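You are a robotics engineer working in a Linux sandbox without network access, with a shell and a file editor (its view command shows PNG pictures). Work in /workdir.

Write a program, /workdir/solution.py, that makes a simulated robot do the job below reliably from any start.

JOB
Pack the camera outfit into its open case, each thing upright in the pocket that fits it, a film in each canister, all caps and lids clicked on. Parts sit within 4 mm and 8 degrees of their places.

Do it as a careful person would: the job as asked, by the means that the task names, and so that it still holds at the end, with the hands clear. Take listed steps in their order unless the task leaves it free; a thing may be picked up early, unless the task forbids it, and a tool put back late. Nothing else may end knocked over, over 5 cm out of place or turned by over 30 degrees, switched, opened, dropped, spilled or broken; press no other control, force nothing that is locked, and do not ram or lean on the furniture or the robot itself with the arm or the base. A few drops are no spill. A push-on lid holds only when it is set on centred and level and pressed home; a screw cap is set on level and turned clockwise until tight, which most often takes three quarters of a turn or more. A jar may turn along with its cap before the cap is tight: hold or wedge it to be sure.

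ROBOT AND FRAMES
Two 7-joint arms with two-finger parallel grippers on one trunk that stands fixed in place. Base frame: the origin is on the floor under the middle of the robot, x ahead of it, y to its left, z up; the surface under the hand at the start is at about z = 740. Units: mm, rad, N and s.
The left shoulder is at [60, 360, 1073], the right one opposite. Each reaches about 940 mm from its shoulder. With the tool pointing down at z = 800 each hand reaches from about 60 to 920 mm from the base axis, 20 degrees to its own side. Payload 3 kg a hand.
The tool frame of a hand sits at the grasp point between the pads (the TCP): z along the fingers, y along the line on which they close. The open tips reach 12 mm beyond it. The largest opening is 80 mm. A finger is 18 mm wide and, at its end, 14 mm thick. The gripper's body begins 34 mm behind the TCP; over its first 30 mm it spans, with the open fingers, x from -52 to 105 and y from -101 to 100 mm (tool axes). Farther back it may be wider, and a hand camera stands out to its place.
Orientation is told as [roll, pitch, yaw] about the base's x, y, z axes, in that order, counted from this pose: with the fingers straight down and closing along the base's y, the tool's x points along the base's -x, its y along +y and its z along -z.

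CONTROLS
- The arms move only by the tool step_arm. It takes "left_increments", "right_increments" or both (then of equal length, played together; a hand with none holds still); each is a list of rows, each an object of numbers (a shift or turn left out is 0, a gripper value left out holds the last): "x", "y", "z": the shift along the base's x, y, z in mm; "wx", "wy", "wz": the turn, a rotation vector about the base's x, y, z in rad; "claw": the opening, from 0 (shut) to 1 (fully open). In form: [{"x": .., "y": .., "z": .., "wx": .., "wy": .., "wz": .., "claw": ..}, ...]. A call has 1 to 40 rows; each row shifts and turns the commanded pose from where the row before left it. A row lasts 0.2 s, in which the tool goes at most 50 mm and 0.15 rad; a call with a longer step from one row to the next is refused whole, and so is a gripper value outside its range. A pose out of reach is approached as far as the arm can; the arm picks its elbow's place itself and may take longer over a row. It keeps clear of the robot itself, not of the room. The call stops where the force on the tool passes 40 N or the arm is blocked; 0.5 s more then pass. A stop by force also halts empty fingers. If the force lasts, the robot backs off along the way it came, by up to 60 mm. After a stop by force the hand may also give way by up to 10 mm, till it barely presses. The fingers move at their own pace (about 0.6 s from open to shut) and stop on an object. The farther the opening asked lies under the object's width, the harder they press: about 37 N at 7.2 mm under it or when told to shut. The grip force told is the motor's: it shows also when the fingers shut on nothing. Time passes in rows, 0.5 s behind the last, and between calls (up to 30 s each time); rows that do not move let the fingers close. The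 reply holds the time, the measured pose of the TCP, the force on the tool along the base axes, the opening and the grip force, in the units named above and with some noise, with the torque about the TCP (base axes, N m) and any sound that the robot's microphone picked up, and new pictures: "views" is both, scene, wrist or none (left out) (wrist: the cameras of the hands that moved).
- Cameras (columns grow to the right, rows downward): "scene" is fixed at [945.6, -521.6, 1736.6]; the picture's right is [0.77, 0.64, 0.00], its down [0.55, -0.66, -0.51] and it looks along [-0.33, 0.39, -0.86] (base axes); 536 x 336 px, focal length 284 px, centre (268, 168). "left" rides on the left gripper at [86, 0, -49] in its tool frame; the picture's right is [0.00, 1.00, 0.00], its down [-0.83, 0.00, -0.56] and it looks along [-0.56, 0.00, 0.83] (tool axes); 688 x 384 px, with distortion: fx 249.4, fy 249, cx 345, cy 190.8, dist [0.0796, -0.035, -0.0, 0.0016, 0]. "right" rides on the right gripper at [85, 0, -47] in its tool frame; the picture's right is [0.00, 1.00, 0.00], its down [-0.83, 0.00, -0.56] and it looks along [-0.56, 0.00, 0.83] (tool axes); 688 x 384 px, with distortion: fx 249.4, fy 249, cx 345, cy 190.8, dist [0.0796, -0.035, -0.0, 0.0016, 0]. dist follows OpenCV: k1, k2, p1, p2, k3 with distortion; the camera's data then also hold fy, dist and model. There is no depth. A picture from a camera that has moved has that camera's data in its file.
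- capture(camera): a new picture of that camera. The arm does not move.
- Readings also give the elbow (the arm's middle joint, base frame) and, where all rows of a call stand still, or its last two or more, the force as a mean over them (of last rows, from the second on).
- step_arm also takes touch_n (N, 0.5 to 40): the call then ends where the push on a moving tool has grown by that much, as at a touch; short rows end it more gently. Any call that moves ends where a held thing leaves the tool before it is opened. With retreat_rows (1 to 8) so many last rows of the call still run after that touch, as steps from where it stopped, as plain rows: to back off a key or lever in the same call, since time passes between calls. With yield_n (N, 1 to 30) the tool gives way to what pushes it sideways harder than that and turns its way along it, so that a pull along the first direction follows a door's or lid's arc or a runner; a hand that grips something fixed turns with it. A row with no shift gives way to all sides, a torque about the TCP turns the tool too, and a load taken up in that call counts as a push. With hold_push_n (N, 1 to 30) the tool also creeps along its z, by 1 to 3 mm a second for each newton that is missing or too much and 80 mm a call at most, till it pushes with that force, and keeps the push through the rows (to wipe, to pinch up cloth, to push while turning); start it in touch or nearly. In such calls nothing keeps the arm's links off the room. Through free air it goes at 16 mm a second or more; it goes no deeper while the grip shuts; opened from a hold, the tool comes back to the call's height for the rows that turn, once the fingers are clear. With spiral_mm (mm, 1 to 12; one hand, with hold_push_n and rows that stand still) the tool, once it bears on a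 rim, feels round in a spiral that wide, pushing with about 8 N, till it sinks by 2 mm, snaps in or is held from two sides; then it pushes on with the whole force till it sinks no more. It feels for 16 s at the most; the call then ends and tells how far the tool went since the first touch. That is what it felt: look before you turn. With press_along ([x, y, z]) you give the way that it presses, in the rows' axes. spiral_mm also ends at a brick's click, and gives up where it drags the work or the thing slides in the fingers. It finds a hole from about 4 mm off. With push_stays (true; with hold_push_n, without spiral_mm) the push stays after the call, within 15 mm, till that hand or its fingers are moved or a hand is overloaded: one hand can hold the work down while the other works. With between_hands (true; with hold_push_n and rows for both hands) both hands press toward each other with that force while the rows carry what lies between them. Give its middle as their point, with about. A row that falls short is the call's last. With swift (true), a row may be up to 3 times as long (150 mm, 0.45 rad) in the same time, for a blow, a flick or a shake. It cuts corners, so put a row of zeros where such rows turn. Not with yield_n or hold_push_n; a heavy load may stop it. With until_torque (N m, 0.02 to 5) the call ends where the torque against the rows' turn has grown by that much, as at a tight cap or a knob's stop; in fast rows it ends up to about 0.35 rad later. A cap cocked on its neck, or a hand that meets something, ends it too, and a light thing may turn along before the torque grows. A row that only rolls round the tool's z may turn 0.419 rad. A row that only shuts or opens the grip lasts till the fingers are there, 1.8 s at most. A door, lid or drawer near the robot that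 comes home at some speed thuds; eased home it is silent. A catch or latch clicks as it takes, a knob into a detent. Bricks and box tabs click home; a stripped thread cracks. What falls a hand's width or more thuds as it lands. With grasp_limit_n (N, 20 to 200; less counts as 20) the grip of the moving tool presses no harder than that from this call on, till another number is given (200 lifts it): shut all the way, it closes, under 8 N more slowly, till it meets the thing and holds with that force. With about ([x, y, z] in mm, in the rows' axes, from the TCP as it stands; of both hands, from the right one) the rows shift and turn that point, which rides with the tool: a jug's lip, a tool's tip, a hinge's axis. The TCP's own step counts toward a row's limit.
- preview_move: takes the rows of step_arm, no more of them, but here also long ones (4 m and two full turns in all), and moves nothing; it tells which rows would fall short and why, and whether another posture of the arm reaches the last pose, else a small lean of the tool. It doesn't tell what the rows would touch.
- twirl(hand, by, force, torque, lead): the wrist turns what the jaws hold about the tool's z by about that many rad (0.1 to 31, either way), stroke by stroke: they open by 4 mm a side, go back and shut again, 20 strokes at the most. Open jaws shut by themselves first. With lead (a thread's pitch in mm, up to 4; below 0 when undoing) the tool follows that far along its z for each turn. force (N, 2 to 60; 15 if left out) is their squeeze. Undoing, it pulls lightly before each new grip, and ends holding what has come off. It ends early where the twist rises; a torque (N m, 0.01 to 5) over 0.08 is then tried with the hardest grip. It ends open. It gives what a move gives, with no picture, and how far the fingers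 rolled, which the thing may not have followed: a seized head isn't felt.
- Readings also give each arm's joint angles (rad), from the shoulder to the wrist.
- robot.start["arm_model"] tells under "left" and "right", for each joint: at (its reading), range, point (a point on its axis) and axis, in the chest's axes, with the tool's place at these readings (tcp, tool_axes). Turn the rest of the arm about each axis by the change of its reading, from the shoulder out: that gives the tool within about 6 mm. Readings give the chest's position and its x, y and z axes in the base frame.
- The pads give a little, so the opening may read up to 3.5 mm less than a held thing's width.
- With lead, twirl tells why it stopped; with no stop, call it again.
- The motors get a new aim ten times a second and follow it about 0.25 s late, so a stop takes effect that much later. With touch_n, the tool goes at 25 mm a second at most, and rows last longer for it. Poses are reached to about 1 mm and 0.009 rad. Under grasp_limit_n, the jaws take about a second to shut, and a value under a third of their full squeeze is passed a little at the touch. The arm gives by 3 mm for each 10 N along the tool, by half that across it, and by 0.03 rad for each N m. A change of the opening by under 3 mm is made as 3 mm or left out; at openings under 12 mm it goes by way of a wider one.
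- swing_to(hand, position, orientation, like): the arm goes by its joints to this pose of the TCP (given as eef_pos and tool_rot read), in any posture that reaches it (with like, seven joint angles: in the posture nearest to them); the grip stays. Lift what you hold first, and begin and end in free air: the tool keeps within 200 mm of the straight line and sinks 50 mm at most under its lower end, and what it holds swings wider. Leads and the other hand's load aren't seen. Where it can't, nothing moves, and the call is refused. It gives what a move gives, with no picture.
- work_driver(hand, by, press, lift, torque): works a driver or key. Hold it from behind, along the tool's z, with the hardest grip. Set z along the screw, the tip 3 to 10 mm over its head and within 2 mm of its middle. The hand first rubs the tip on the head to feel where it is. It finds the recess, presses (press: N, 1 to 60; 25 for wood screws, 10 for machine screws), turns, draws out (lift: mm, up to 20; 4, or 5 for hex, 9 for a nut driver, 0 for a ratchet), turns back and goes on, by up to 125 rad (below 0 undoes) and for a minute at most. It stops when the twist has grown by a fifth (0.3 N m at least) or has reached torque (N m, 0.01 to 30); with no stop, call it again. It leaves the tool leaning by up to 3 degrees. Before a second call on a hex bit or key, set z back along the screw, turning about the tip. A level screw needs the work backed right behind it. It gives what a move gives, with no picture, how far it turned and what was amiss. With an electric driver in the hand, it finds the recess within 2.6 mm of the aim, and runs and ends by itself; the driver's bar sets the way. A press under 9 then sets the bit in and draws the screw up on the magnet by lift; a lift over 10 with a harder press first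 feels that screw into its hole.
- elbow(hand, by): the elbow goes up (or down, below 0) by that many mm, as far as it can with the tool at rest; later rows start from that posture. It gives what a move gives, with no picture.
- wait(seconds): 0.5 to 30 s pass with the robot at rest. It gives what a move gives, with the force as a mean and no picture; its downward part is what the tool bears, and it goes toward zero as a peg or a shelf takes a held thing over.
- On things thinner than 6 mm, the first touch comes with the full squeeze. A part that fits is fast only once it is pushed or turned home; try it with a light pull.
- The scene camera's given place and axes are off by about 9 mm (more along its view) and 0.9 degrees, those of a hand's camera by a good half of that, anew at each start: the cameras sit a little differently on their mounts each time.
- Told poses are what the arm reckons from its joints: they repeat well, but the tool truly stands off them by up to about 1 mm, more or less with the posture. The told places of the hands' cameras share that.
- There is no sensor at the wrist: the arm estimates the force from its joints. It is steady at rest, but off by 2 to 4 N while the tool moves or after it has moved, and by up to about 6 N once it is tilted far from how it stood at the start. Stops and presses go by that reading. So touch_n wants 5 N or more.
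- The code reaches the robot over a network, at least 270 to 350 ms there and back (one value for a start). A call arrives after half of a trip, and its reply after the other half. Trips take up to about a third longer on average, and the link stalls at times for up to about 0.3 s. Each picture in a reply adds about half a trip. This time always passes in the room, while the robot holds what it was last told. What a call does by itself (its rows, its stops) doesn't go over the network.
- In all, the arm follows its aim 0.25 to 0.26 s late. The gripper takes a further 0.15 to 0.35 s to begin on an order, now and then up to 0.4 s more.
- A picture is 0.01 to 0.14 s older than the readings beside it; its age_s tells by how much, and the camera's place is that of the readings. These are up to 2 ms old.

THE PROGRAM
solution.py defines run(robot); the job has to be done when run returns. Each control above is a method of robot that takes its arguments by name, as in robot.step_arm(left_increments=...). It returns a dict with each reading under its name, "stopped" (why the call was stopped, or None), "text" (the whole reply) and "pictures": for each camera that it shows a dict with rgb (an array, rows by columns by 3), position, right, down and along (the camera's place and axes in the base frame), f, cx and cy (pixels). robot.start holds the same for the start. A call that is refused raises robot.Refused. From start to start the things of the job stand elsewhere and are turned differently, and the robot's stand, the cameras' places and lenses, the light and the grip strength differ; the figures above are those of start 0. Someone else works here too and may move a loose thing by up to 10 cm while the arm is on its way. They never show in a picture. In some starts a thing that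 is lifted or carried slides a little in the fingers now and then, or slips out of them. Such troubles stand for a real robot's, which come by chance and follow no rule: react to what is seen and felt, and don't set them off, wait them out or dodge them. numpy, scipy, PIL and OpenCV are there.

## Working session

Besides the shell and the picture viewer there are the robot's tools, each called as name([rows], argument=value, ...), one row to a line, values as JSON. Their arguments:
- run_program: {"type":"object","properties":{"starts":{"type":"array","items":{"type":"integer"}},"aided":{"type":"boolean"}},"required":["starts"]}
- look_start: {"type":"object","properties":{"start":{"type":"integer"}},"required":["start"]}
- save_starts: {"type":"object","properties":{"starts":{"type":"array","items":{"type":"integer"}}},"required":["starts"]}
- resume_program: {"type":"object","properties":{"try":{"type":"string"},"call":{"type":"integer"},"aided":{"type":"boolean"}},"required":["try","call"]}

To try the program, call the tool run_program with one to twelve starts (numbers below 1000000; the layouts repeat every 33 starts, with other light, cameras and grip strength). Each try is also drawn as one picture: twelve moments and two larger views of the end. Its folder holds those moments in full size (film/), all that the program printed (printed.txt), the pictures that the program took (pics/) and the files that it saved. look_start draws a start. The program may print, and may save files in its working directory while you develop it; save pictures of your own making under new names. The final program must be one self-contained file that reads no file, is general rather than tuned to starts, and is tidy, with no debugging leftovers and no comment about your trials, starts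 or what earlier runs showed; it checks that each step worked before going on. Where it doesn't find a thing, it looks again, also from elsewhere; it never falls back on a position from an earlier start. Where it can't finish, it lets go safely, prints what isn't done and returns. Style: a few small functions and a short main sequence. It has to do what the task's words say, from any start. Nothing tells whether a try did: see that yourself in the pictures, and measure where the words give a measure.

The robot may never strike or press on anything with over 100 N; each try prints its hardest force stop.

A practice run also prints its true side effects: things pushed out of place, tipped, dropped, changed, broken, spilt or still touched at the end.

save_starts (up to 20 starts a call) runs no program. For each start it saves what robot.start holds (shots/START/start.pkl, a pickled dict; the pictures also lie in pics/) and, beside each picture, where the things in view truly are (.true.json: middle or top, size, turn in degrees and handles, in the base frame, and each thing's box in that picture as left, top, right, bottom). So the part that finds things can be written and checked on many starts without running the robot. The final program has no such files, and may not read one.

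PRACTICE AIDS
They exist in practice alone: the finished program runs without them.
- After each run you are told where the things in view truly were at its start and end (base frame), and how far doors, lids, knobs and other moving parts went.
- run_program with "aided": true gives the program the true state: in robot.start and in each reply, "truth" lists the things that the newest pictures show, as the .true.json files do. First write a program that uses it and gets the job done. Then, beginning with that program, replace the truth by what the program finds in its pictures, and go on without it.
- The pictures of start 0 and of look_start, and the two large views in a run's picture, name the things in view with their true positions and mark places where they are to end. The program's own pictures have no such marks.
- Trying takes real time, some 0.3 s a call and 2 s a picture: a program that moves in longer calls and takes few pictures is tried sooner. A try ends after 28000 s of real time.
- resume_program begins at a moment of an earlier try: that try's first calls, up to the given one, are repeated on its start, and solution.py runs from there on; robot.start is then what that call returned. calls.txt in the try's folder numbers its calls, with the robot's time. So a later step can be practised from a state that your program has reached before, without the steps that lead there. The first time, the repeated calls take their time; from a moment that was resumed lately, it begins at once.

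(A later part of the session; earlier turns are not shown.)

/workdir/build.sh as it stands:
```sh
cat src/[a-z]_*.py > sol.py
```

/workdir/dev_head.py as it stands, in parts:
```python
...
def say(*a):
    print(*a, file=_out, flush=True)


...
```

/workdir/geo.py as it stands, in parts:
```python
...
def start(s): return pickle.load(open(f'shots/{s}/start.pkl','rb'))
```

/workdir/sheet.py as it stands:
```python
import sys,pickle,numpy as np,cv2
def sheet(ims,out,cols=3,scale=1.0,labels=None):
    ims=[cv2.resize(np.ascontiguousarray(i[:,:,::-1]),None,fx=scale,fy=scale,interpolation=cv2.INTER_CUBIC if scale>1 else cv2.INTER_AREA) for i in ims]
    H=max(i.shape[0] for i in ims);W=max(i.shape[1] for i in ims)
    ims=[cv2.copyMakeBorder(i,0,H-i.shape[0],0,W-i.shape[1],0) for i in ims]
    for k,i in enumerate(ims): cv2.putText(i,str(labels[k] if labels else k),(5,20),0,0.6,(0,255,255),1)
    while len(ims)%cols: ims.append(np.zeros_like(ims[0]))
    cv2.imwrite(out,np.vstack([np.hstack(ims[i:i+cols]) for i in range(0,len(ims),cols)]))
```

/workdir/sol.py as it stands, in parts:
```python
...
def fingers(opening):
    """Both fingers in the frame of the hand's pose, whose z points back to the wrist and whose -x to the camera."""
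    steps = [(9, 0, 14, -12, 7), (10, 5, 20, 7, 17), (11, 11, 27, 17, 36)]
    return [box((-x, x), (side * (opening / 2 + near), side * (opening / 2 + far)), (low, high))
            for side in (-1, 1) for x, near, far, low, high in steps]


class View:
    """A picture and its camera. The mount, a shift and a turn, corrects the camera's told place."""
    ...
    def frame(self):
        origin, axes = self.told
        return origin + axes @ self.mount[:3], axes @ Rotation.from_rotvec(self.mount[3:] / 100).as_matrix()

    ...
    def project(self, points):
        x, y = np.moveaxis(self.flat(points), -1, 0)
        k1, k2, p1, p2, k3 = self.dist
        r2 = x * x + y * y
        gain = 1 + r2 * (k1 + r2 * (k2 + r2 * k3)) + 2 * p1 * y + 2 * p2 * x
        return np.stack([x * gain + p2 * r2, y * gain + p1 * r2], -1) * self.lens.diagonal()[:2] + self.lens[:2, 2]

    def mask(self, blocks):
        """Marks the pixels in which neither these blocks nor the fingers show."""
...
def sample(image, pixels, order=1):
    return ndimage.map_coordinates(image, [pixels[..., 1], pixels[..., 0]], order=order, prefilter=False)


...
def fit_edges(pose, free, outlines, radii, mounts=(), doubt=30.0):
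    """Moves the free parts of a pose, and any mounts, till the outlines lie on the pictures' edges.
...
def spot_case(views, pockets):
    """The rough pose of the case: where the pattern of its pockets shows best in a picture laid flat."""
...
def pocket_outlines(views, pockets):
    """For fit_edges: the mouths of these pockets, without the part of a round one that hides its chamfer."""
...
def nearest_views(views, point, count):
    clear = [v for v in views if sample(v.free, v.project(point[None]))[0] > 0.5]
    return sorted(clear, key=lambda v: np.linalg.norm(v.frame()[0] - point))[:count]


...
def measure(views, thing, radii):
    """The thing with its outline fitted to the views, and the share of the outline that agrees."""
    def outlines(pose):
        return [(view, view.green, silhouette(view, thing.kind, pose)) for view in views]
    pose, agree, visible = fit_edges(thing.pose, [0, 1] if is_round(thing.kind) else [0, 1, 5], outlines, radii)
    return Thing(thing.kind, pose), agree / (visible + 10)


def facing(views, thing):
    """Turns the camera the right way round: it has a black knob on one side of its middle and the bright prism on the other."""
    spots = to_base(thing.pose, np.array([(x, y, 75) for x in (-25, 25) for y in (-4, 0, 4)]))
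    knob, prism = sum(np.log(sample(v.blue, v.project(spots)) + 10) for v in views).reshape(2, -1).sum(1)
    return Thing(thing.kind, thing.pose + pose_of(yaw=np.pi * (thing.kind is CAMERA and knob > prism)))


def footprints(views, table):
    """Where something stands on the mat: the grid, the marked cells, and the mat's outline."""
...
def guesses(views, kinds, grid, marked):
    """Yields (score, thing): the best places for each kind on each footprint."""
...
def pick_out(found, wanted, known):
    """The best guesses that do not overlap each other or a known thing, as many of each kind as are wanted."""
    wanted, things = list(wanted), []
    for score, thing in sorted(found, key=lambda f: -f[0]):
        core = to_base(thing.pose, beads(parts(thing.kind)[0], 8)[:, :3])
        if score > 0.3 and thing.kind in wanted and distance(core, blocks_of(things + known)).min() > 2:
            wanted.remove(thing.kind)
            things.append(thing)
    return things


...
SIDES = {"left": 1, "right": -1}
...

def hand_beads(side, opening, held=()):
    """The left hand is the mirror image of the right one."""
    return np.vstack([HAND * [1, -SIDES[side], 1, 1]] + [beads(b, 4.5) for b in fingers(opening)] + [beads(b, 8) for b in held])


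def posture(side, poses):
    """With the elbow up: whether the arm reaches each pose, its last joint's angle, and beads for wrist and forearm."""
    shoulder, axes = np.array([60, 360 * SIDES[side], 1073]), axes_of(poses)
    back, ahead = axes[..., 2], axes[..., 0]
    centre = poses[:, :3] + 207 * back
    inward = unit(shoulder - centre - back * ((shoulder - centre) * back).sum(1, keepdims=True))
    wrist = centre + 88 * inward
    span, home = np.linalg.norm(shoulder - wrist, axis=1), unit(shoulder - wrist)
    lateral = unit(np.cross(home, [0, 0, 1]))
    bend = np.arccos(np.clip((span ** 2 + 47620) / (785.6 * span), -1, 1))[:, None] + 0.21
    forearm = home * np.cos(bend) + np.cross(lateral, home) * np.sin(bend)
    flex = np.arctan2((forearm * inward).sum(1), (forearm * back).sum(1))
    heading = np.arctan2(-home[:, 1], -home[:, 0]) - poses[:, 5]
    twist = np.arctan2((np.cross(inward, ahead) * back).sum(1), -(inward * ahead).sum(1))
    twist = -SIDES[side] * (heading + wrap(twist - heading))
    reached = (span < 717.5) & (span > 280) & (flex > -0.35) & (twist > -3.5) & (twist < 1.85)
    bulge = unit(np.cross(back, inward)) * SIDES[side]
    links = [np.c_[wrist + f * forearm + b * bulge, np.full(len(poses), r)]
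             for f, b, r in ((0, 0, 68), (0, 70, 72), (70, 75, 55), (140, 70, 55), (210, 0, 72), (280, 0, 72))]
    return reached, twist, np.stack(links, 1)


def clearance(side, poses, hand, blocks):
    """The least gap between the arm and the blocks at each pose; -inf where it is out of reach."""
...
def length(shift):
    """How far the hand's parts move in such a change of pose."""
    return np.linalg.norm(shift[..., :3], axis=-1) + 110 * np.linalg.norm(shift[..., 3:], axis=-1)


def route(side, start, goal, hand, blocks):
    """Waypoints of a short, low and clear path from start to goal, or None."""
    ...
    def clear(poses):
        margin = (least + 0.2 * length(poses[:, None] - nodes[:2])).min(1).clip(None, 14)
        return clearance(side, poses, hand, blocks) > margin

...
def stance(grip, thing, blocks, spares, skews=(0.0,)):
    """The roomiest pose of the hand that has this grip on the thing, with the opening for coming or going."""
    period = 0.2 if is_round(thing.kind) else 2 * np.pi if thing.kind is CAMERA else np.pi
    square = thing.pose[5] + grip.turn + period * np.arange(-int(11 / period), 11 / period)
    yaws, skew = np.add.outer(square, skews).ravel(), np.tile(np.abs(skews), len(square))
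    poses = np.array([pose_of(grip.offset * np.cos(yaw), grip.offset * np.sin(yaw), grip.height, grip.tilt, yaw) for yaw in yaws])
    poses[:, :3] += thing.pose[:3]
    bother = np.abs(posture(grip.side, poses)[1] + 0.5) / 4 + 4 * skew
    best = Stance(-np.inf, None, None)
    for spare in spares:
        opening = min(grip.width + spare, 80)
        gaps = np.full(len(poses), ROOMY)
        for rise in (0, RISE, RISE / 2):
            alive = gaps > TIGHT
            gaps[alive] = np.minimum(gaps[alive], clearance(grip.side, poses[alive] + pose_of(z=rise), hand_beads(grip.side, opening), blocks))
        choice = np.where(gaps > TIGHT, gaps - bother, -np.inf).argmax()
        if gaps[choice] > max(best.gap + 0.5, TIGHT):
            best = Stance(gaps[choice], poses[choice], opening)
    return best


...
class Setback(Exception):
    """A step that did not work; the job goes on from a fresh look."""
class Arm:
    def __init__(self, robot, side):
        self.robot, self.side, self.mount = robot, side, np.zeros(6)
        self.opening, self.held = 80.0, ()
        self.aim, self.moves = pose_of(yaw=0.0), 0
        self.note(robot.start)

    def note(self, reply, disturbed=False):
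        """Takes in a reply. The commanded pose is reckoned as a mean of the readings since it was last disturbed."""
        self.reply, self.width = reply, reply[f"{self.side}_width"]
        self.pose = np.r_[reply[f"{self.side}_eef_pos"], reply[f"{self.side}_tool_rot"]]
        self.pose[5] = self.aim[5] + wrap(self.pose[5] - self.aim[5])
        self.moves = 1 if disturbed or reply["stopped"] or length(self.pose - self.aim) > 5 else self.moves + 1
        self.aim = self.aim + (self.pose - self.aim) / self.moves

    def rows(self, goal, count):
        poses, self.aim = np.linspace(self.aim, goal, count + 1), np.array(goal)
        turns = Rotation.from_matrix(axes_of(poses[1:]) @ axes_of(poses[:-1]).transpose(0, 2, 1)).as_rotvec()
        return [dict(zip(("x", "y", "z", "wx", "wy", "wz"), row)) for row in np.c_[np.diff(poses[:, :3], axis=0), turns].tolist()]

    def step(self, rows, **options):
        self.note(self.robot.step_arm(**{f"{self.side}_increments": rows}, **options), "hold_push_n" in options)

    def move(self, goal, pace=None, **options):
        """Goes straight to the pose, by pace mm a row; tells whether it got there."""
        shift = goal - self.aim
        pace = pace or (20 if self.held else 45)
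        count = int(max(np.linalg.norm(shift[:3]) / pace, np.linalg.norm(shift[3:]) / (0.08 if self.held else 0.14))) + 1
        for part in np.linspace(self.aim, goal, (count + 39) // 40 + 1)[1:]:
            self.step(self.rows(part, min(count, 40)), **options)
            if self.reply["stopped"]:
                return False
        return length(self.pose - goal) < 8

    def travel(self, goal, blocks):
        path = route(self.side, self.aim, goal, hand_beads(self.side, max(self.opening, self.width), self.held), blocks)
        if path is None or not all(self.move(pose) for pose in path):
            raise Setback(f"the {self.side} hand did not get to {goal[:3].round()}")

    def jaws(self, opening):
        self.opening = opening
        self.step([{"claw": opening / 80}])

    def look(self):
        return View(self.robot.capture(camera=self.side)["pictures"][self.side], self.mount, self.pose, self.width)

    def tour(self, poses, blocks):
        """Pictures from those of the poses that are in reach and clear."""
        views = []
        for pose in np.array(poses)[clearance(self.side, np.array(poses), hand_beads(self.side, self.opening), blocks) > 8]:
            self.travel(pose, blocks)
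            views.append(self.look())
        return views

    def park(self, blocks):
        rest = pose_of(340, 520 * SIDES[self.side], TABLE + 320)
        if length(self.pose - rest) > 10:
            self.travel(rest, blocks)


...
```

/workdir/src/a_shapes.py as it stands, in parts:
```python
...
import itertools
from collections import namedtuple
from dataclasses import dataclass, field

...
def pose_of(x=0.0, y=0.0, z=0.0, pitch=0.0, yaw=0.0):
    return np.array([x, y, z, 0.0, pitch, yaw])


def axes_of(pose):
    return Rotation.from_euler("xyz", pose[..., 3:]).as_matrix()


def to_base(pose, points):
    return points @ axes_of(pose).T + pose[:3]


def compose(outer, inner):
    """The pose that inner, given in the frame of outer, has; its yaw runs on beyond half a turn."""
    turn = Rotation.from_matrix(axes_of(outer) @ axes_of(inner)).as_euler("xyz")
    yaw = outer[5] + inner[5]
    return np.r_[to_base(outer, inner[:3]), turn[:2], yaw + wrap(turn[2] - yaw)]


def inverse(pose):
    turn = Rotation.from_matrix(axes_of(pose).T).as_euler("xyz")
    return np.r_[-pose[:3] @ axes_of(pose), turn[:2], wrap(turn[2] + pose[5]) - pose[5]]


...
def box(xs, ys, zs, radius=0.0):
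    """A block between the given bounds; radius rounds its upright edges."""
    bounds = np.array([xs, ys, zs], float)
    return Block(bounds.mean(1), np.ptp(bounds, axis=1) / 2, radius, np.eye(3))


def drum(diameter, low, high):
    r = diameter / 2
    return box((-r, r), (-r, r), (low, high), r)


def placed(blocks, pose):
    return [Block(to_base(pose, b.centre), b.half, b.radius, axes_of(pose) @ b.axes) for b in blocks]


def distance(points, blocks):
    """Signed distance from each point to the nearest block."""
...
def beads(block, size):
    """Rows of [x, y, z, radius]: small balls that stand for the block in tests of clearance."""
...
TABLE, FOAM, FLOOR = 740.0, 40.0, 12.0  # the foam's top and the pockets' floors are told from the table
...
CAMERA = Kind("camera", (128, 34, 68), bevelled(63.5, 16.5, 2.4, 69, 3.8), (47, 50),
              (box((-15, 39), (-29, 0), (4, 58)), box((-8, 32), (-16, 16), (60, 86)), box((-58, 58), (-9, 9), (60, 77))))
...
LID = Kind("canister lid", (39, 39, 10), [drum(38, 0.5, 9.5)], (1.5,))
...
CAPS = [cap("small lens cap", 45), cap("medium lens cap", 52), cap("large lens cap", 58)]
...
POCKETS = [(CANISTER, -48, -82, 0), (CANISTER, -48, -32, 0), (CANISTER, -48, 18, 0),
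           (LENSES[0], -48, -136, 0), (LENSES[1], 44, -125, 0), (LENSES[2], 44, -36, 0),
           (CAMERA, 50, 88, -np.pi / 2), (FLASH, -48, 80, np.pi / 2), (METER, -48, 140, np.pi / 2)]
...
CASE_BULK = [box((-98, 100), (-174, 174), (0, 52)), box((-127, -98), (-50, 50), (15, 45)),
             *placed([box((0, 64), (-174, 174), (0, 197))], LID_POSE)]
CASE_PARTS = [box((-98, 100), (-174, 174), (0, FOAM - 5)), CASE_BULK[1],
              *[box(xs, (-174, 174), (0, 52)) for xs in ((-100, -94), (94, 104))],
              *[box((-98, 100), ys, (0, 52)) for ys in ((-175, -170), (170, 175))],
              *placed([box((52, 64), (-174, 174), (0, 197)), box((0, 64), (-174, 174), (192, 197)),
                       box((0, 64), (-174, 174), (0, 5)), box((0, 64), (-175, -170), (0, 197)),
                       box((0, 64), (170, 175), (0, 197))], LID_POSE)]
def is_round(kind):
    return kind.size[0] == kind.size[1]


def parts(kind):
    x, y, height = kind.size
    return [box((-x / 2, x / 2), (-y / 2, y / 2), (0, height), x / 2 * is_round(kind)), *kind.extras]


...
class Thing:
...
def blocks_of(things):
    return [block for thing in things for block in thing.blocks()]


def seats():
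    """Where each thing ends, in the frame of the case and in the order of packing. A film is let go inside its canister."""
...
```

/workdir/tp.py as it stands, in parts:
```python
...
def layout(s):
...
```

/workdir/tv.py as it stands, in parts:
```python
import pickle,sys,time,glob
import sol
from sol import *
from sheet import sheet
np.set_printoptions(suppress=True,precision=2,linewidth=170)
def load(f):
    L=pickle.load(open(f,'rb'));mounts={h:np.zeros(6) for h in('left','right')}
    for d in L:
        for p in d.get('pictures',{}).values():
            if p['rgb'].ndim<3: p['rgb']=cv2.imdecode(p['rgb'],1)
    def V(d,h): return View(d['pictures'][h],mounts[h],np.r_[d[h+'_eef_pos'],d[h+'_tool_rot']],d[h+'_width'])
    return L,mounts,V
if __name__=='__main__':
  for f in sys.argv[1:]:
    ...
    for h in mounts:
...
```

run_program(starts=[21], aided=true)

```text
start 21: the program ran to its end; ended at 56 s after 28 calls; force stops 0; side effects: none; picture: runs/012_start21/film.png
truly, at the start (base frame, mm): film camera middle [560.0, 224.0, 783.0], turned 175.0 degrees; light meter middle [874.0, 99.0, 776.0], turned 14.0 degrees; flash unit middle [483.0, 68.0, 781.0], turned -97.0 degrees; short lens middle [757.0, 290.0, 762.0], turned -33.0 degrees; medium lens middle [646.0, 378.0, 770.0], turned 177.0 degrees; long lens middle [790.0, 129.0, 784.0], turned 135.0 degrees; film canister middle [627.0, -648.0, 766.0], turned -103.0 degrees; film roll middle [584.0, -325.0, 763.0], turned -93.0 degrees; film canister middle [517.0, -383.0, 766.0], turned 160.0 degrees; film roll middle [584.0, -552.0, 763.0], turned -4.0 degrees; film canister middle [671.0, -425.0, 766.0], turned 111.0 degrees; film roll middle [572.0, -417.0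, 763.0], turned 56.0 degrees; small lens cap middle [841.0, -326.0, 746.0], turned 55.0 degrees; medium lens cap middle [883.0, -413.0, 746.0], turned 135.0 degrees; large lens cap middle [405.0, -246.0, 746.0], turned 40.0 degrees; canister lid middle [657.0, -537.0, 745.0], turned -25.0 degrees
truly, at the end (base frame, mm): film camera middle [560.0, 224.0, 783.0], turned 175.0 degrees; light meter middle [874.0, 99.0, 776.0], turned 14.0 degrees; flash unit middle [483.0, 68.0, 781.0], turned -97.0 degrees; short lens middle [757.0, 290.0, 762.0], turned -33.0 degrees; medium lens middle [646.0, 378.0, 770.0], turned 177.0 degrees; long lens middle [790.0, 129.0, 784.0], turned 135.0 degrees; film canister middle [627.0, -648.0, 766.0], turned -103.0 degrees; film roll middle [584.0, -325.0, 763.0], turned -93.0 degrees; film canister middle [517.0, -383.0, 766.0], turned 160.0 degrees; film roll middle [584.0, -552.0, 763.0], turned -4.0 degrees; film canister middle [671.0, -425.0, 766.0], turned 111.0 degrees; film roll middle [572.0, -417.0, 763.0], turned 56.0 degrees; small lens cap middle [841.0, -326.0, 746.0], turned 55.0 degrees; medium lens cap middle [883.0, -413.0, 746.0], turned 135.0 degrees; large lens cap middle [405.0, -246.0, 746.0], turned 40.0 degrees; canister lid middle [657.0, -537.0, 745.0], turned -25.0 degrees
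True [599.8  -1.2 899.7  -0.    0.    1.4] [0.597, 0.506, -0.009, 1.82, 0.005, 0.815, 1.99] [246.9, 234.1, 1310.1] [1.99192959]
True [600.1   -1.4  900.5    0.     0.     1.57] [0.771, 0.515, -0.201, 1.817, 0.138, 0.824, 2.066] [232.9, 214.0, 1308.0] [2.15519555]
True [ 6.006e+02  1.000e-01  8.994e+02 -0.000e+00  0.000e+00  1.700e+00] [1.033, 0.564, -0.496, 1.812, 0.344, 0.848, 2.07] [211.9, 181.9, 1301.1] [2.28506639]
True [ 6.007e+02 -8.000e-01  9.003e+02 -0.000e+00  0.000e+00  1.900e+00] [1.361, 0.74, -0.899, 1.78, 0.693, 0.97, 2.077] [175.1, 128.1, 1272.2] [2.48885237]
True [600.    25.2  849.9    0.    -0.     1.56] [1.262, 0.747, -0.778, 1.845, 0.689, 0.845, 1.698] [194.1, 131.8, 1265.0] [2.11959398]
True [699.9   25.5  849.7    0.    -0.     1.57] [1.016, 0.967, -0.73, 1.415, 0.693, 1.026, 1.703] [261.9, 138.0, 1202.0] [2.0472131]
True [ 7.058e+02 -7.000e-01  8.499e+02  0.000e+00 -0.000e+00  1.570e+00] [0.997, 1.016, -0.712, 1.307, 0.684, 1.068, 1.758] [269.0, 136.2, 1187.0] [2.07516038]
True [706.2   -1.1  820.3    0.    -0.     1.56] [0.977, 1.059, -0.684, 1.295, 0.698, 1.028, 1.754] [274.8, 135.0, 1172.1] [2.0741756]
{'name': 'film camera', 'centre': [560.0, 224.0, 783.0], 'size': [128.0, 46.0, 86.0], 'yaw': 175.0, 'tilt': 0, 'foot_top_z': [740.0, 826.0]}
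```

```bash
cd /workdir; python - <<'E'
from tv import *
L,m,V=load('runs/012_start21/log.pkl')
sheet([d['pictures']['left']['rgb'][40:300,170:520] for d in L[1:]],'view/a.png',2,2.0)
E
```

```text
(no output)
```

View /workdir/view/a.png

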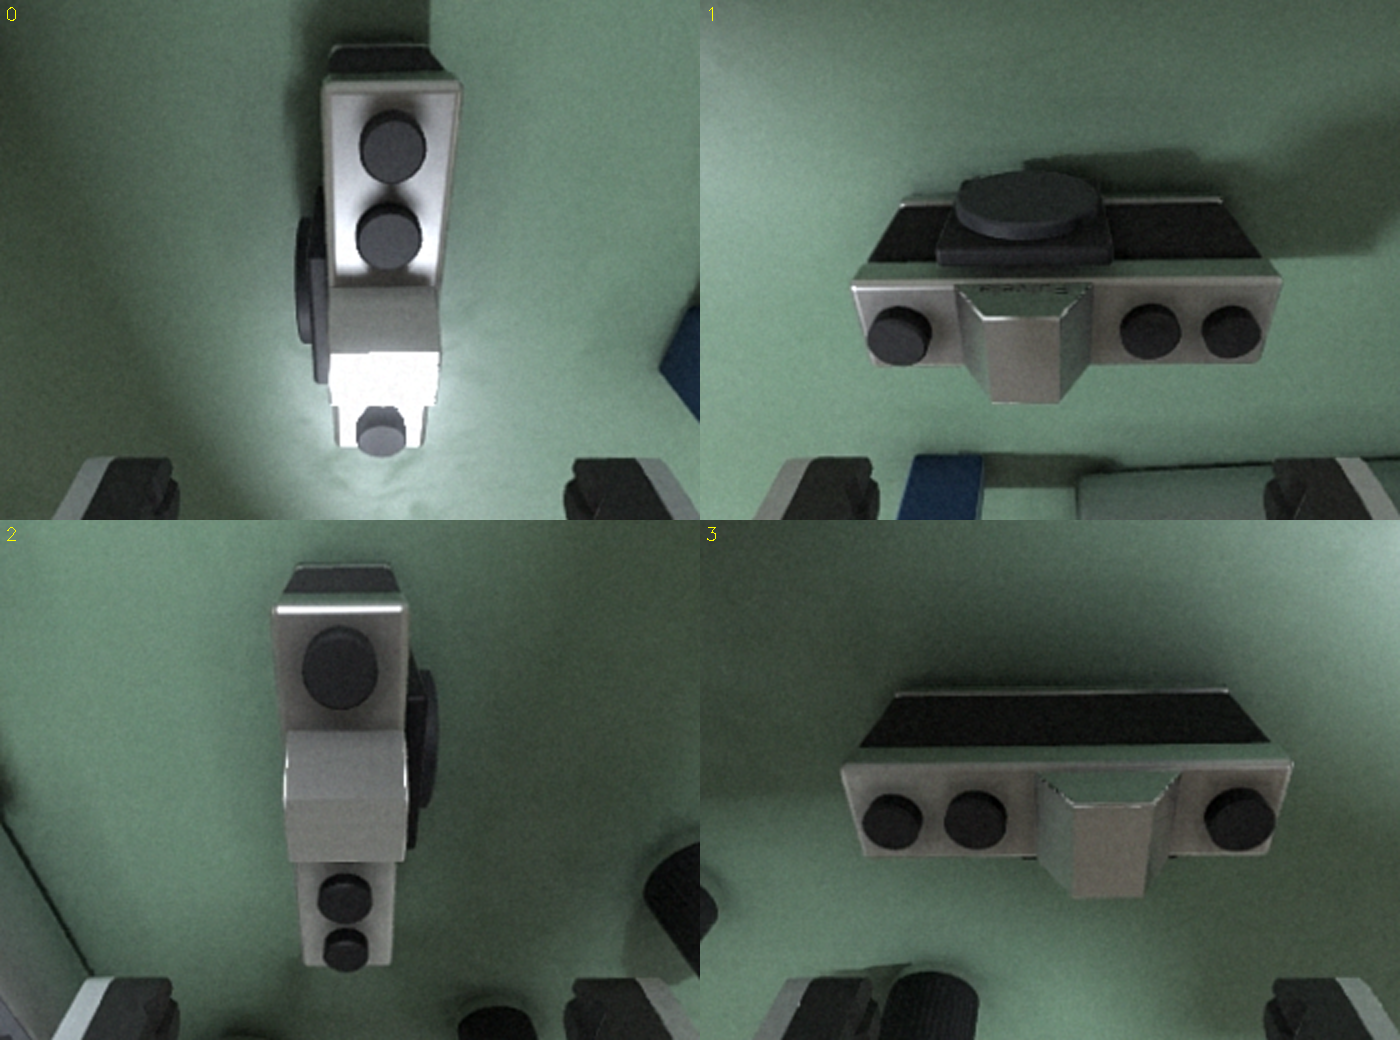

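```bash
cd /workdir; python - <<'E'
p='src/d_plan.py';s=open(p).read()
s=s.replace("(twist < 1.85)","(twist < 2.2)")
s=s.replace('''def hand_beads(side, opening, held=()):''','''def hand_beads(side, opening, held=()):''')
open(p,'w').write(s)
p='src/f_arm.py';s=open(p).read()
s=s.replace('''        self.opening, self.held = 80.0, ()
''','''        self.opening, self.kind, self.hold = 80.0, None, None  # hold: the hand's pose in the frame of the kind that it holds
''')
s=s.replace('''    def note(self''','''    @property
    def held(self):
        return placed(parts(self.kind), inverse(self.hold)) if self.kind else []

    def note(self''')
s=s.replace("(20 if self.held else 45)","(20 if self.kind else 45)").replace("(0.08 if self.held else 0.14)","(0.08 if self.kind else 0.14)")
s=s.replace("hand_beads(self.side, max(self.opening, self.width), self.held)","self.beads()")
s=s.replace("hand_beads(self.side, self.opening), blocks) > 8]","self.beads(), blocks) > 8]")
s=s.replace('''    def note(self''','''    def beads(self):
        return hand_beads(self.side, self.width, self.held)

    def note(self''')
open(p,'w').write(s)
E
cat > src/e_grips.py <<'E'
# ---------------------------------------------------------------- choosing grips

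Grip = namedtuple("Grip", "side hold width")  # hold: the hand's pose in the frame of the thing
Stance = namedtuple("Stance", "gap pose opening")  # pose: the thing's, turned as the hand takes or leaves it
UPRIGHT, SLANTING = (0, 0.15, -0.15, 0.3, -0.3), (0.45, 0.6, 0.7, 0.8)
UP = pose_of(z=40)  # the straight way onto a thing or a seat
ROOMY, TIGHT = 6.0, 2.0


def grips(kind, tilts):
    """The ways to hold such a thing. A slanting hand grips deeper, and at its longest reach a little short."""
    x, y, _ = kind.size
    faces = [(0, 0, x)] if is_round(kind) else [(-26, 0, y), (-26, np.pi, y)] if kind is CAMERA else [(0, np.pi / 2, x), (0, 0, y)]
    for tilt, tips, (offset, turn, width), side in itertools.product(tilts, kind.grips, faces, SIDES):
        height = max(tips - 12 * (tilt > 0.4), 1.5) + 12 * np.cos(tilt) + 9 * abs(np.sin(tilt))
        short = 6 * (tilt > 0.75 and tips > 2)
        yield Grip(side, pose_of(offset + short * np.cos(turn), short * np.sin(turn), height, tilt, turn), width)


def stance(grip, thing, blocks, spares=(9,), skews=(0.0,)):
    """The roomiest way of having this grip on the thing, or None. Jaws that come askew turn the thing as they shut."""
    period = 0.2 if is_round(thing.kind) else 2 * np.pi if thing.kind is CAMERA else np.pi
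    turns = list(itertools.product(period * np.arange(-int(13 / period), 13 / period), skews))
    poses = np.array([thing.pose + pose_of(yaw=turn + skew) for turn, skew in turns])
    hands = np.c_[axes_of(poses) @ grip.hold[:3] + poses[:, :3], poses[:, 3:] + grip.hold[3:]]
    bother = np.abs(posture(grip.side, hands)[1] + 0.5) / 4 + 4 * np.abs(turns)[:, 1]
    best = None
    for opening in np.minimum(np.add(spares, grip.width), 80):
        gaps = np.full(len(poses), ROOMY)
        for share in (0, 1, 0.5):
            left = gaps > TIGHT
            gaps[left] = np.minimum(gaps[left], clearance(grip.side, hands[left] + share * UP, hand_beads(grip.side, opening), blocks))
        choice = np.where(gaps > TIGHT, gaps - bother, -np.inf).argmax()
        if gaps[choice] > (best.gap + 1 if best else TIGHT):
            best = Stance(gaps[choice], poses[choice], opening)
    return best


def takes(thing, blocks):
    """Yields each (grip, stance) with which the thing can be picked up, however it then hangs."""
    loosely = [(16, 9)] if is_round(thing.kind) else [(16, 9, 32), (0, 0.25, -0.25, 0.5, -0.5)]
    for grip in grips(thing.kind, UPRIGHT + SLANTING):
        if take := stance(grip, thing, blocks + thing.blocks(), *loosely):
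            yield grip, take


def merit(grip, take, put=None):
    """Prefers room round the hand, an upright hand and the nearer arm."""
    return take.gap + (put or take).gap - 12 * abs(grip.hold[4]) + SIDES[grip.side] * take.pose[1] / 300 - grip.width / 50


def can_carry(thing, grip, take, put, blocks):
    hand = hand_beads(grip.side, grip.width, placed(parts(thing.kind), inverse(grip.hold)))
    return route(grip.side, compose(take.pose, grip.hold) + UP, compose(put.pose, grip.hold) + UP, hand, blocks) is not None


E
cat > src/g_world.py <<'E'
# ---------------------------------------------------------------- what is where

GROUND = box((100, 1200), (-800, 800), (TABLE - 45, TABLE - 5))
UNSEEN = box((150, 1200), (-800, 800), (TABLE, TABLE + 100))  # the room that things not yet found may take up
SURVEY = [(470, 150, 0.2, 0), (470, 450, 0.2, 0), (690, 480, 0.3, 0), (690, 230, 0.3, 0), (750, 480, 0.3, -1.6),
          (900, 500, 0.6, -3.0), (900, 220, 0.6, -3.3), (860, 30, 0.6, -3.5), (560, 350, 0.3, -3.1)]  # x, y, pitch, yaw; left hand


class World:
    def __init__(self, robot):
        self.robot, self.arms = robot, {side: Arm(robot, side) for side in SIDES}
        self.case, self.slid, self.mat = None, pose_of(), np.zeros((0, 3))
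        self.loose, self.packed, self.todo = [], [], list(seats())

    def missing(self):
        return list((Counter(seat.kind for seat in self.todo) - Counter(thing.kind for thing in self.loose)).elements())

    def fixed(self, shift=0.0):
        return [GROUND] + placed(CASE_PARTS + blocks_of(self.packed), self.case + shift)

    def blocks(self, without=None):
        return self.fixed() + blocks_of(thing for thing in self.loose if thing is not without)

    def use(self, side):
        """This side's arm, with the other one out of its way."""
        for arm in self.arms.values():
            if arm.side != side:
                arm.park(self.blocks())
        return self.arms[side]


def find_case(world):
    """The rough pose of the case, from the first pictures or else from other places."""
    arms = world.arms.values()
    score, world.case = spot_case([View(world.robot.start["pictures"][a.side], a.mount) for a in arms], POCKETS)
    for arm, y in itertools.product(arms, (200, 400)):
        if score < 0.45:
            score, world.case = spot_case(arm.tour([pose_of(560, y * SIDES[arm.side], TABLE + 330)], [UNSEEN]), POCKETS)
    if score < 0.45:
        raise Setback("the case was not found")


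def calibrate(world, side):
    """Finds the hand camera's true mount and the case's exact pose from pictures of the pockets."""
    arm, s = world.use(side), SIDES[side]
    stands = [(-20, 0, 220, 0, 0), (-30, 50, 145, 0.45, 0), (-30, -50, 145, 0.45, 0), (-60, 0, 160, -0.3, 0),
              (-30, 0, 160, 0, s), (-30, 0, 160, 0, -1.1 * s), (-30, 0, 160, 0.3, -2 * s)]
    views = [view.mask([]) for view in arm.tour([world.case + pose_of(*stand) for stand in stands], world.fixed() + [UNSEEN])]
    rough = spot_case(views[:1], POCKETS)[1]
    world.case, agree, visible = fit_edges(rough, [0, 1, 2, 5], pocket_outlines(views, POCKETS), [14, 12, 9, 7, 5, 4, 3, 2], [arm.mount])
    if agree < 0.6 * visible:
        raise Setback(f"the {side} camera could not be calibrated")
    return views


def track_case(world, views, hidden=()):
    """Measures the case anew by its empty pockets."""
    empty = [p for p in POCKETS if any(seat.kind is p[0] and tuple(seat.pose[:2]) == p[1:3] for seat in world.todo)]
    views = [view.mask(placed(CASE_PARTS[2:6] + blocks_of(world.packed), world.case) + placed(hidden, view.tool)) for view in views]
    case, agree, visible = fit_edges(world.case, [0, 1, 2, 5], pocket_outlines(views, empty), [7, 5, 3, 2], doubt=5.0)
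    say("track", (case - world.case).round(3), agree, visible)  # DEV
    if agree < 0.5 * visible:
        raise Setback("the case is not where it was")
    world.case = case


def survey(world, side):
    poses = [pose_of(x, y * SIDES[side], TABLE + 285, pitch, yaw * SIDES[side]) for x, y, pitch, yaw in SURVEY]
    return world.use(side).tour(poses, world.fixed() + [UNSEEN])


def take_stock(world, views, least):
    """Forgets the things that have left their places and looks for all that are missing."""
    views = [view.mask(placed(CASE_BULK + blocks_of(world.packed), world.case)) for view in views]
    world.loose = [thing for thing in world.loose if not vanished(views, thing)]
    grid, marked, on_mat = footprints(views, TABLE)
    marked &= distance(grid + [0, 0, 6], blocks_of(world.loose)) > 5
    world.mat = max(world.mat, grid[::8, ::8][ndimage.binary_erosion(on_mat, iterations=25)[::8, ::8]], key=len)
    found = [(score, thing) for score, thing in guesses(views, set(world.missing()), grid, marked) if score > least]
    world.loose += pick_out(found, world.missing(), world.loose)
    say("stock", [(t.kind.name, t.pose[:2].round().tolist()) for t in world.loose], "missing", [k.name for k in world.missing()])  # DEV


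def search(world):
    """Looks for missing things, first with the hand that worked last."""
    views = []
    for side, least in zip(sorted(SIDES, key=lambda side: -world.arms[side].reply["time_s"]), (0.55, 0.3)):
        if world.missing():
            views += survey(world, side)
            take_stock(world, views, least)


E
cat > src/h_handle.py <<'E'
# ---------------------------------------------------------------- picking up and setting down


def sight(world, arm):
    return arm.look().mask(placed(CASE_BULK, world.case))


def pick_up(world, thing, grip, take):
    """Measures the thing from just above, grips and lifts it, and measures how it sits in the fingers."""
    arm = world.use(grip.side)
    arm.jaws(take.opening)
    arm.travel(compose(take.pose, grip.hold) + UP, world.blocks())
    mark("hover", thing)  # DEV
    seen, share = measure([sight(world, arm)], thing, [7, 5, 3])
    say("seen", (seen.pose - thing.pose).round(3), round(share, 2))  # DEV
    world.loose.remove(thing)
    if share < 0.35 or length(seen.pose - thing.pose) > 14:
        raise Setback(f"the {thing.kind.name} is not where it was")
    pose = take.pose + seen.pose - thing.pose
    goal = compose(pose, grip.hold)
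    if not (arm.move(goal + UP) and arm.lower(goal)):
        raise Setback(f"the hand met something on its way to the {thing.kind.name}")
    arm.jaws(0)
    if abs(arm.width + 1 - grip.width) > 3:
        raise Setback(f"the fingers missed the {thing.kind.name}")
    arm.kind, arm.hold = thing.kind, grip.hold + pose_of(z=arm.pose[2] - goal[2])
    mark("shut", thing); arm.look()  # DEV
    if not arm.move(goal + UP, pace=10):
        raise Setback(f"the {thing.kind.name} did not come up")
    mark("lifted", thing)  # DEV
    held, share = measure([sight(world, arm)], Thing(thing.kind, compose(arm.pose, inverse(arm.hold))), [5, 3, 2])
    say("held", (compose(inverse(held.pose), arm.pose) - arm.hold).round(3), round(share, 2))  # DEV
    if share > 0.35:
        arm.hold[:2] = compose(inverse(held.pose), arm.pose)[:2]
    return arm


def let_go(arm, opening):
    arm.jaws(opening)
    arm.kind = None
    arm.move(arm.pose + UP, pace=10)


def set_down(world, arm, put):
    """Stands the held thing on the mat."""
    thing, goal = Thing(arm.kind, put.pose), compose(put.pose, arm.hold)
    arm.travel(goal + UP, world.blocks())
    arm.lower(goal - pose_of(z=5))
    if arm.pose[2] > goal[2] + 5:
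        raise Setback(f"the {thing.kind.name} met something above the mat")
    let_go(arm, put.opening)
    world.loose.append(thing)


def seat_views(world, arm, entry):
    """Pictures of the case from beside the seat and from right above it."""
    asides = np.array([entry + pose_of(x, 0, z) for z in (45, 25, 10) for x in (0, -45)])
    views = arm.tour(asides[clearance(arm.side, asides, arm.beads(), world.blocks()) > 8][:1], world.blocks())
    arm.travel(entry, world.blocks())
    return views + [arm.look()]


def insert(world, arm, seat, put):
    """Lowers the held thing into its seat, feeling for it if need be, and presses a lid or cap till it clicks."""
    place = compose(inverse(world.case), put.pose)
    mark("seat", seat)  # DEV
    track_case(world, seat_views(world, arm, compose(put.pose, arm.hold) + UP), arm.held)
    goal = compose(compose(world.case, place), arm.hold)
    arm.move(goal + UP)
    arm.lower(goal - pose_of(z=3))
    say("lowered", (arm.pose - goal).round(3))  # DEV
    if seat.kind in CAPS or seat.kind is LID:
        done = any(arm.press(force, spiral) for force, spiral in ((25, 0), (30, 3)))
    else:
        if arm.pose[2] > goal[2] + 3:
            arm.press(10, 5)
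        done = arm.pose[2] < goal[2] + 3
    say("seated", done, (arm.pose - goal).round(3))  # DEV
    if not done:
        raise Setback(f"the {seat.kind.name} did not go home")
    let_go(arm, put.opening)
    mark("after", seat); arm.look()  # DEV
    world.todo.remove(seat)
    world.packed.append(seat)


E
cat > src/i_job.py <<'E'
# ---------------------------------------------------------------- making room

WALL = pose_of(0, 172, 56)  # where the left hand pinches the case's wall, with the jaws WALL_OPENING apart on the way there
WALL_OPENING = 20


def free_spots(world, thing, reserved):
    """Spots on the mat with room all round, the nearest first."""
    others = placed(CASE_BULK, world.case) + blocks_of(t for t in world.loose if t is not thing) + reserved
    spots = world.mat[distance(world.mat + [0, 0, 10], others) > max(thing.kind.size[:2]) / 2 + 45]
    spots = spots[(spots[:, 0] > 330) & (np.linalg.norm(spots - thing.pose[:3], axis=1) > 20)]
    return spots[np.linalg.norm(spots - thing.pose[:3], axis=1).argsort()]


def find_spot(world, thing, grip, wanted, reserved):
    """Where this grip can leave the thing so that one of the wanted grips can take it up again, or None."""
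    blocks, spots = world.blocks(thing), free_spots(world, thing, reserved)
    spans = {side: np.hypot(spots[:, 0] - 60, spots[:, 1] - 360 * s) for side, s in SIDES.items()}
    spots = spots[(spans[grip.side] < 760 + 120 * abs(grip.hold[4])) & (np.min([spans[g.side] for g in wanted], 0) < 750)]
    for spot, turn in itertools.product(spots[:60], [0] if is_round(thing.kind) else [0, 0.6, -0.6, 1.2, -1.2, 2, -2, 3]):
        aside = Thing(thing.kind, pose_of(*spot, yaw=thing.pose[5] + turn))
        put = stance(grip, aside, blocks, (16,))
        if put and put.gap == ROOMY and any((take := stance(g, aside, blocks, (16,))) and take.gap == ROOMY for g in wanted):
            return put
    return None


def move_aside(world, thing, wanted=(), reserved=(), patience=2):
    """Stands the thing on a free spot, and before it the neighbours that keep the hand from it."""
    wanted, reserved = list(wanted or grips(thing.kind, [0])), list(reserved)
    ways = sorted(takes(thing, world.blocks(thing)), key=lambda way: -merit(*way))
    for grip, take in ways[:6]:
        put = find_spot(world, thing, grip, wanted, reserved)
        if put and can_carry(thing, grip, take, put, world.blocks(thing)):
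            say("ASIDE", thing.kind.name, thing.pose[:2].round(), put.pose[:2].round(), grip.side, grip.hold[4], round(take.gap, 1))  # DEV
            return set_down(world, pick_up(world, thing, grip, take), put)
    crowds = [in_the_way(world, [(grip.side, compose(take.pose, grip.hold) + UP * [[0], [0.5], [1]], take.opening)], [], thing)
              for grip, take in takes(thing, world.fixed())]
    if not patience or not any(crowds):
        raise Setback(f"found no way to move the {thing.kind.name}")
    for other in min(filter(None, crowds), key=len):
        move_aside(world, other, (), reserved + placed([drum(200, 0, 100)], thing.pose), patience - 1)
    return move_aside(world, thing, wanted, reserved, 0)


def in_the_way(world, hands, blocks, but=None):
    """The loose things that would be too near these blocks or the hands, each given as (side, poses, opening)."""
    def hit(thing):
        balls = np.vstack([beads(block, 8) for block in thing.blocks()])
        return ((distance(balls[:, :3], blocks) - balls[:, 3]).min() < 12
                or any(clearance(side, poses, hand_beads(side, opening), thing.blocks()).min() < 4 for side, poses, opening in hands))
    return [thing for thing in world.loose if thing is not but and hit(thing)]


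def wall_hold(side, case):
    return compose(case, WALL * [1, SIDES[side], 1, 1, 1, 1])


def hidden(world, things, shift=0.0):
    """Those of the things that the case, so shifted, keeps both hands from."""
    return [thing for thing in things if not any(takes(thing, world.fixed(shift)))]


def plan_slide(world, stuck):
    """The legs of the slide that frees most of these things with least clearing, the room it sweeps and what stands there."""
    options = []
    for x, y in itertools.product((-60, -100, -140, -180), (0, 70, -70, 140, -140, 210, -210)):
        legs = [pose_of(x), pose_of(y=y)]
        shifts = np.vstack([np.linspace(0, legs[0], 5), np.linspace(legs[0], sum(legs), 5)[1:] if y else np.zeros((0, 6))])
        hands = [(side, wall_hold(side, world.case) + np.vstack([shifts, UP, sum(legs) + UP]), WALL_OPENING) for side in SIDES]
        swept = [block for shift in shifts for block in placed(CASE_BULK, world.case + shift)]
        left = hidden(world, stuck, sum(legs))
        if len(left) < len(stuck) and all(posture(side, poses)[0].all() for side, poses, _ in hands):
            crowd = in_the_way(world, hands, swept)
            if not set(crowd) & set(stuck):
                options.append((4 * len(left) + len(crowd) + (abs(y) - x / 2) / 150, legs, swept, crowd))
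    if not options:
        raise Setback("found no way to the things behind the lid")
    return min(options, key=lambda option: option[0])[1:]


def slide(world, legs):
    """Pinches both side walls of the case and slides it along the legs."""
    arms = list(world.arms.values())
    for arm in sorted(arms, key=lambda arm: -arm.reply["time_s"]):
        arm.jaws(WALL_OPENING)
        arm.travel(wall_hold(arm.side, world.case) + UP, world.blocks())
    mark("slide", None)  # DEV
    track_case(world, [arm.look() for arm in arms])
    for arm in arms:
        if not (arm.move(wall_hold(arm.side, world.case) + UP) and arm.lower(wall_hold(arm.side, world.case))):
            raise Setback("the fingers met something beside the case's wall")
        arm.jaws(0)
    for leg in filter(np.any, legs):
        before, count = arms[0].pose, int(length(leg) / 10) + 1
        reply = world.robot.step_arm(**{f"{arm.side}_increments": arm.rows(arm.aim + leg, count) for arm in arms})
        for arm in arms:
            arm.note(reply)
        moved = pose_of(*(arms[0].pose - before)[:2])
        world.case, world.slid = world.case + moved, world.slid + moved
        if reply["stopped"]:
            raise Setback("the case did not slide")
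    for arm in arms:
        let_go(arm, WALL_OPENING)
    track_case(world, [arm.look() for arm in arms])


def slide_back(world):
    if length(world.slid) > 15:
        slide(world, [pose_of(y=-world.slid[1] * (abs(world.slid[1]) > 8)), pose_of(-world.slid[0])])


def fetch_hidden(world):
    """Slides the case off the things behind its lid, stands them in the open and slides it back."""
    while stuck := hidden(world, world.loose):
        legs, swept, crowd = plan_slide(world, stuck)
        say("SLIDE", [t.kind.name for t in stuck], sum(legs)[:2], [t.kind.name for t in crowd])  # DEV
        home = placed([box((-130, 260), (-210, 210), (0, 100))], world.case)
        for thing in crowd:
            if thing in world.loose:
                move_aside(world, thing, (), swept + home)
        slide(world, legs)
        for thing in sorted(set(stuck) - set(hidden(world, stuck)), key=lambda thing: thing.pose[0]):
            if thing in world.loose:
                move_aside(world, thing, (), swept + home)
        slide_back(world)


# ---------------------------------------------------------------- the job


def fill(world, seat):
    """Packs a thing into the seat or, where no one grip serves at both ends, stands it where one does."""
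    goal = Thing(seat.kind, compose(world.case, seat.pose))
    puts = [(grip, put) for grip in grips(seat.kind, UPRIGHT) if (put := stance(grip, goal, world.blocks()))]
    things = [thing for thing in world.loose if thing.kind is seat.kind]
    if not (puts and things):
        raise Setback(f"found no {'way to seat the ' * bool(things)}{seat.kind.name}")
    ways = [(thing, grip, take, put) for thing in things for grip, put in puts if (take := stance(grip, thing, world.blocks(), (16, 9)))]
    for thing, grip, take, put in sorted(ways, key=lambda way: -merit(*way[1:])):
        if can_carry(thing, grip, take, put, world.blocks(thing)):
            say("PACK", thing.kind.name, thing.pose[:2].round(), grip.side, grip.hold[2:].round(2), round(take.gap, 1), round(put.gap, 1))  # DEV
            return insert(world, pick_up(world, thing, grip, take), seat, put)
    best = max(merit(grip, put) for grip, put in puts)
    thing = max(things, key=lambda thing: max((merit(*way) for way in takes(thing, world.blocks(thing))), default=-99))
    return move_aside(world, thing, [grip for grip, put in puts if merit(grip, put) > best - 1.5])


def recover(world):
    """Frees the hands after a setback."""
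    for arm in world.arms.values():
        if arm.pose[2] < TABLE + 130:
            arm.move(arm.pose + UP, pace=10) if arm.kind else let_go(arm, min(arm.width + 9, 80))
        if arm.kind and arm.width < 8:
            arm.kind = None
        if arm.kind:
            thing, grip = Thing(arm.kind, compose(arm.pose, inverse(arm.hold))), Grip(arm.side, arm.hold, arm.width)
            set_down(world, arm, find_spot(world, thing, grip, list(grips(arm.kind, [0])), []))


def run(robot):
    world = World(robot)
    find_case(world)
    take_stock(world, [view for side in SIDES for view in calibrate(world, side) + survey(world, side)], 0.3)
    setbacks = 0
    while world.todo and setbacks < 8:
        try:
            search(world)
            fetch_hidden(world)
            fill(world, world.todo[0])
        except Setback as setback:
            print("setback:", setback)
            say("SETBACK", setback)  # DEV
            setbacks += 1
            recover(world)
    for arm in world.arms.values():
        arm.park(world.blocks())
    print("not packed:", [seat.kind.name for seat in world.todo])
E
python - <<'E'
p='/workdir/src/f_arm.py';s=open(p).read()
s=s.replace('''    def travel(self''','''    def lower(self, goal):
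        """Goes straight down till it is at the goal or touches something; tells whether it got there."""
        return self.move(goal, pace=4, touch_n=7)

    def press(self, force, spiral):
        """Pushes down, feeling round in a spiral of that width if any; tells whether a click was heard."""
        self.step([{}] * 12, hold_push_n=force, press_along=[0, 0, -1], **({"spiral_mm": spiral} if spiral else {}))
        return "snap" in self.reply["text"]

    def travel(self''')
open(p,'w').write(s)
p='/workdir/src/a_shapes.py';s=open(p).read()
s=s.replace("from collections import namedtuple","from collections import Counter, namedtuple").replace("dataclass, field","dataclass")
open(p,'w').write(s)
p='/workdir/src/c_find.py';s=open(p).read()
s=s.replace('''def facing(''','''def vanished(views, thing):
    """Whether the mat shows where the thing should be."""
    core = to_base(thing.pose, beads(parts(thing.kind)[0], 8)[:, :3])
    near = [view for view in nearest_views(views, core.mean(0), 4) if np.linalg.norm(view.frame()[0] - core.mean(0)) < 520]
    return bool(near) and np.mean([sample(view.solid, view.project(core)) for view in near]) < 0.55


def facing(''')
s=s.replace("if score > 0.3 and thing.kind","if thing.kind").replace("for score, thing in sorted(found","for _, thing in sorted(found")
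open(p,'w').write(s)
E
sh build.sh
cat > tj.py <<'E'
import sol,sys,time,traceback
from tp import *
OUT=[]
sol.say=lambda *a:OUT.append(' '.join(map(str,a)));sol.mark=lambda *a:None
class R:
    def __init__(s):
        s.start={'stopped':None,'time_s':0}
        for h,y in(('left',520),('right',-520)): s.start.update({h+'_width':80,h+'_eef_pos':[340,y,1060],h+'_tool_rot':[0,0,0]})
def travel(self,goal,blocks):
    path=route(self.side,self.aim,goal,self.beads(),blocks)
    if path is None: raise Setback('no route %s %s %s'%(self.side,self.aim.round(2),goal.round(2)))
    self.aim=self.pose=goal.copy()
Arm.travel=travel
def pick_up(w,t,g,take):
    a=w.use(g.side);a.width=take.opening;a.travel(compose(take.pose,g.hold)+UP,w.blocks());w.loose.remove(t);a.kind,a.hold,a.width=t.kind,g.hold,g.width;return a
def set_down(w,a,put):
    a.travel(compose(put.pose,a.hold)+UP,w.blocks());w.loose.append(Thing(a.kind,put.pose));a.kind=None;a.width=put.opening
def insert(w,a,seat,put):
    a.travel(compose(put.pose,a.hold)+UP,w.blocks());a.kind=None;a.width=put.opening;w.todo.remove(seat);w.packed.append(seat)
def slide(w,legs):
    for a in w.arms.values(): a.width=20;a.travel(wall_hold(a.side,w.case)+UP,w.blocks());a.aim=a.pose=a.aim+sum(legs)
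    w.case=w.case+sum(legs);w.slid=w.slid+sum(legs)
sol.pick_up,sol.set_down,sol.insert,sol.slide=pick_up,set_down,insert,slide
def world(s,seed=0):
    w=World(R());w.case,w.loose=layout(s);rng=np.random.default_rng(s+100*seed)
    w.mat=np.array([(x,y,740.) for x in range(230,1060,24) for y in range(-520,521,24)])
    for k in w.missing():
        while 1:
            p=pose_of(rng.uniform(400,900),w.case[1]-rng.uniform(100,550),740)
            if np.hypot(p[0]-60,p[1]+360)<860 and distance(p[None,:3]+[0,0,5],placed(CASE_BULK,w.case)+blocks_of(w.loose))[0]>62: break
        w.loose.append(Thing(k,p))
    return w
if __name__=='__main__':
  for s in map(int,sys.argv[2:]) if sys.argv[2:] else range(33):
    w=world(s);OUT.clear();t=time.time();err=''
    try:
        n=0
        while w.todo and n<40: fetch_hidden(w);fill(w,w.todo[0]);n+=1
    except Setback as e: err='FAIL %s'%e
    print(s,'%.0fs'%(time.time()-t),'aside',sum('ASIDE' in o for o in OUT),[o[6:] for o in OUT if 'SLIDE' in o],'left',len(w.todo),err,flush=True)
    if sys.argv[1]=='v': print('\n'.join(OUT))
E
python tj.py v 0 15
```

```text
0 10s aside 0 [] left 18 FAIL found no way to the things behind the lid

15 86s aside 8 ["['light meter', 'canister', 'film', 'film'] [-60. 140.] ['camera', 'flash unit']", "['light meter'] [-100. -140.] ['medium lens cap', 'canister']"] left 0 
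SLIDE ['light meter', 'canister', 'film', 'film'] [-60. 140.] ['camera', 'flash unit']
ASIDE camera [672. 308.] [662. 416.] left 0.0 6.0
ASIDE flash unit [562. 229.] [542. 368.] left 0.0 6.0
ASIDE film [ 878. -178.] [ 806. -328.] right 0.3 6.0
ASIDE film [ 907. -126.] [ 806. -400.] right 0.8 6.0
ASIDE canister [ 952. -311.] [ 614. -304.] right 0.8 5.5
SLIDE ['light meter'] [-100. -140.] ['medium lens cap', 'canister']
ASIDE medium lens cap [ 465. -219.] [ 350. -136.] right 0.0 6.0
ASIDE canister [ 614. -304.] [ 614. -400.] right 0.0 6.0
ASIDE light meter [892.  60.] [782. 272.] left 0.8 6.0
PACK canister [ 614. -400.] right [46.  0.  0.  0.] 6.0 6.0
PACK film [ 655. -487.] right [45.  0.  0.  0.] 6.0 5.1
PACK canister lid [ 409. -515.] right [13.5  0.   0.   0. ] 6.0 6.0
PACK canister [ 701. -359.] right [46.  0.  0.  0.] 6.0 6.0
PACK film [ 806. -400.] right [45.  0.  0.  0.] 6.0 5.1
PACK canister lid [ 746. -482.] right [13.5  0.   0.   0. ] 6.0 6.0
PACK canister [ 783. -251.] right [46.  0.  0.  0.] 6.0 6.0
PACK film [ 806. -328.] right [45.  0.  0.  0.] 6.0 5.1
PACK canister lid [ 693. -282.] right [13.5  0.   0.   0. ] 6.0 6.0
PACK short lens [452. 306.] left [42.  0.  0.  0.] 6.0 6.0
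PACK small lens cap [ 573. -498.] right [13.5  0.   0.   0. ] 6.0 4.5
PACK medium lens [410. 207.] right [47.  0.  0.  0.] 6.0 6.0
PACK medium lens cap [ 350. -136.] right [13.5  0.   0.   0. ] 6.0 4.5
PACK long lens [828. 366.] left [68.  0.  0.  0.] 6.0 6.0
PACK large lens cap [ 424. -383.] right [13.5  0.   0.   0. ] 6.0 4.5
PACK camera [662. 416.] left [59.    0.    0.    3.14] 2.0 3.6
PACK flash unit [542. 368.] left [66.    0.    0.    1.57] 6.0 6.0
PACK light meter [782. 272.] left [57.  0.  0.  0.] 6.0 6.0
```

```bash
cd /workdir; python - <<'E'
p='/workdir/src/i_job.py';s=open(p).read()
s=s.replace('''        return ((distance(balls[:, :3], blocks) - balls[:, 3]).min() < 12
''','''        gap, present = ((distance(balls[:, :3], b) - balls[:, 3]).min() for b in (blocks, placed(CASE_BULK, world.case)))
        return (gap < min(12, present - 0.5)
''')
open(p,'w').write(s)
p='/workdir/src/e_grips.py';s=open(p).read()
s=s.replace("(-26, 0, y), (-26, np.pi, y)","(-28, 0, y), (-28, np.pi, y)")
open(p,'w').write(s)
E
sh build.sh; (python tj.py q $(seq 0 2 32) > o1.txt 2>&1 &  python tj.py q $(seq 1 2 31) > o2.txt 2>&1; wait); sort -n o1.txt o2.txt
```

```text
Still running in the background as job /tmp/bash_jobs.1000/84c1a1bb43d8 (pid 2750).
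```

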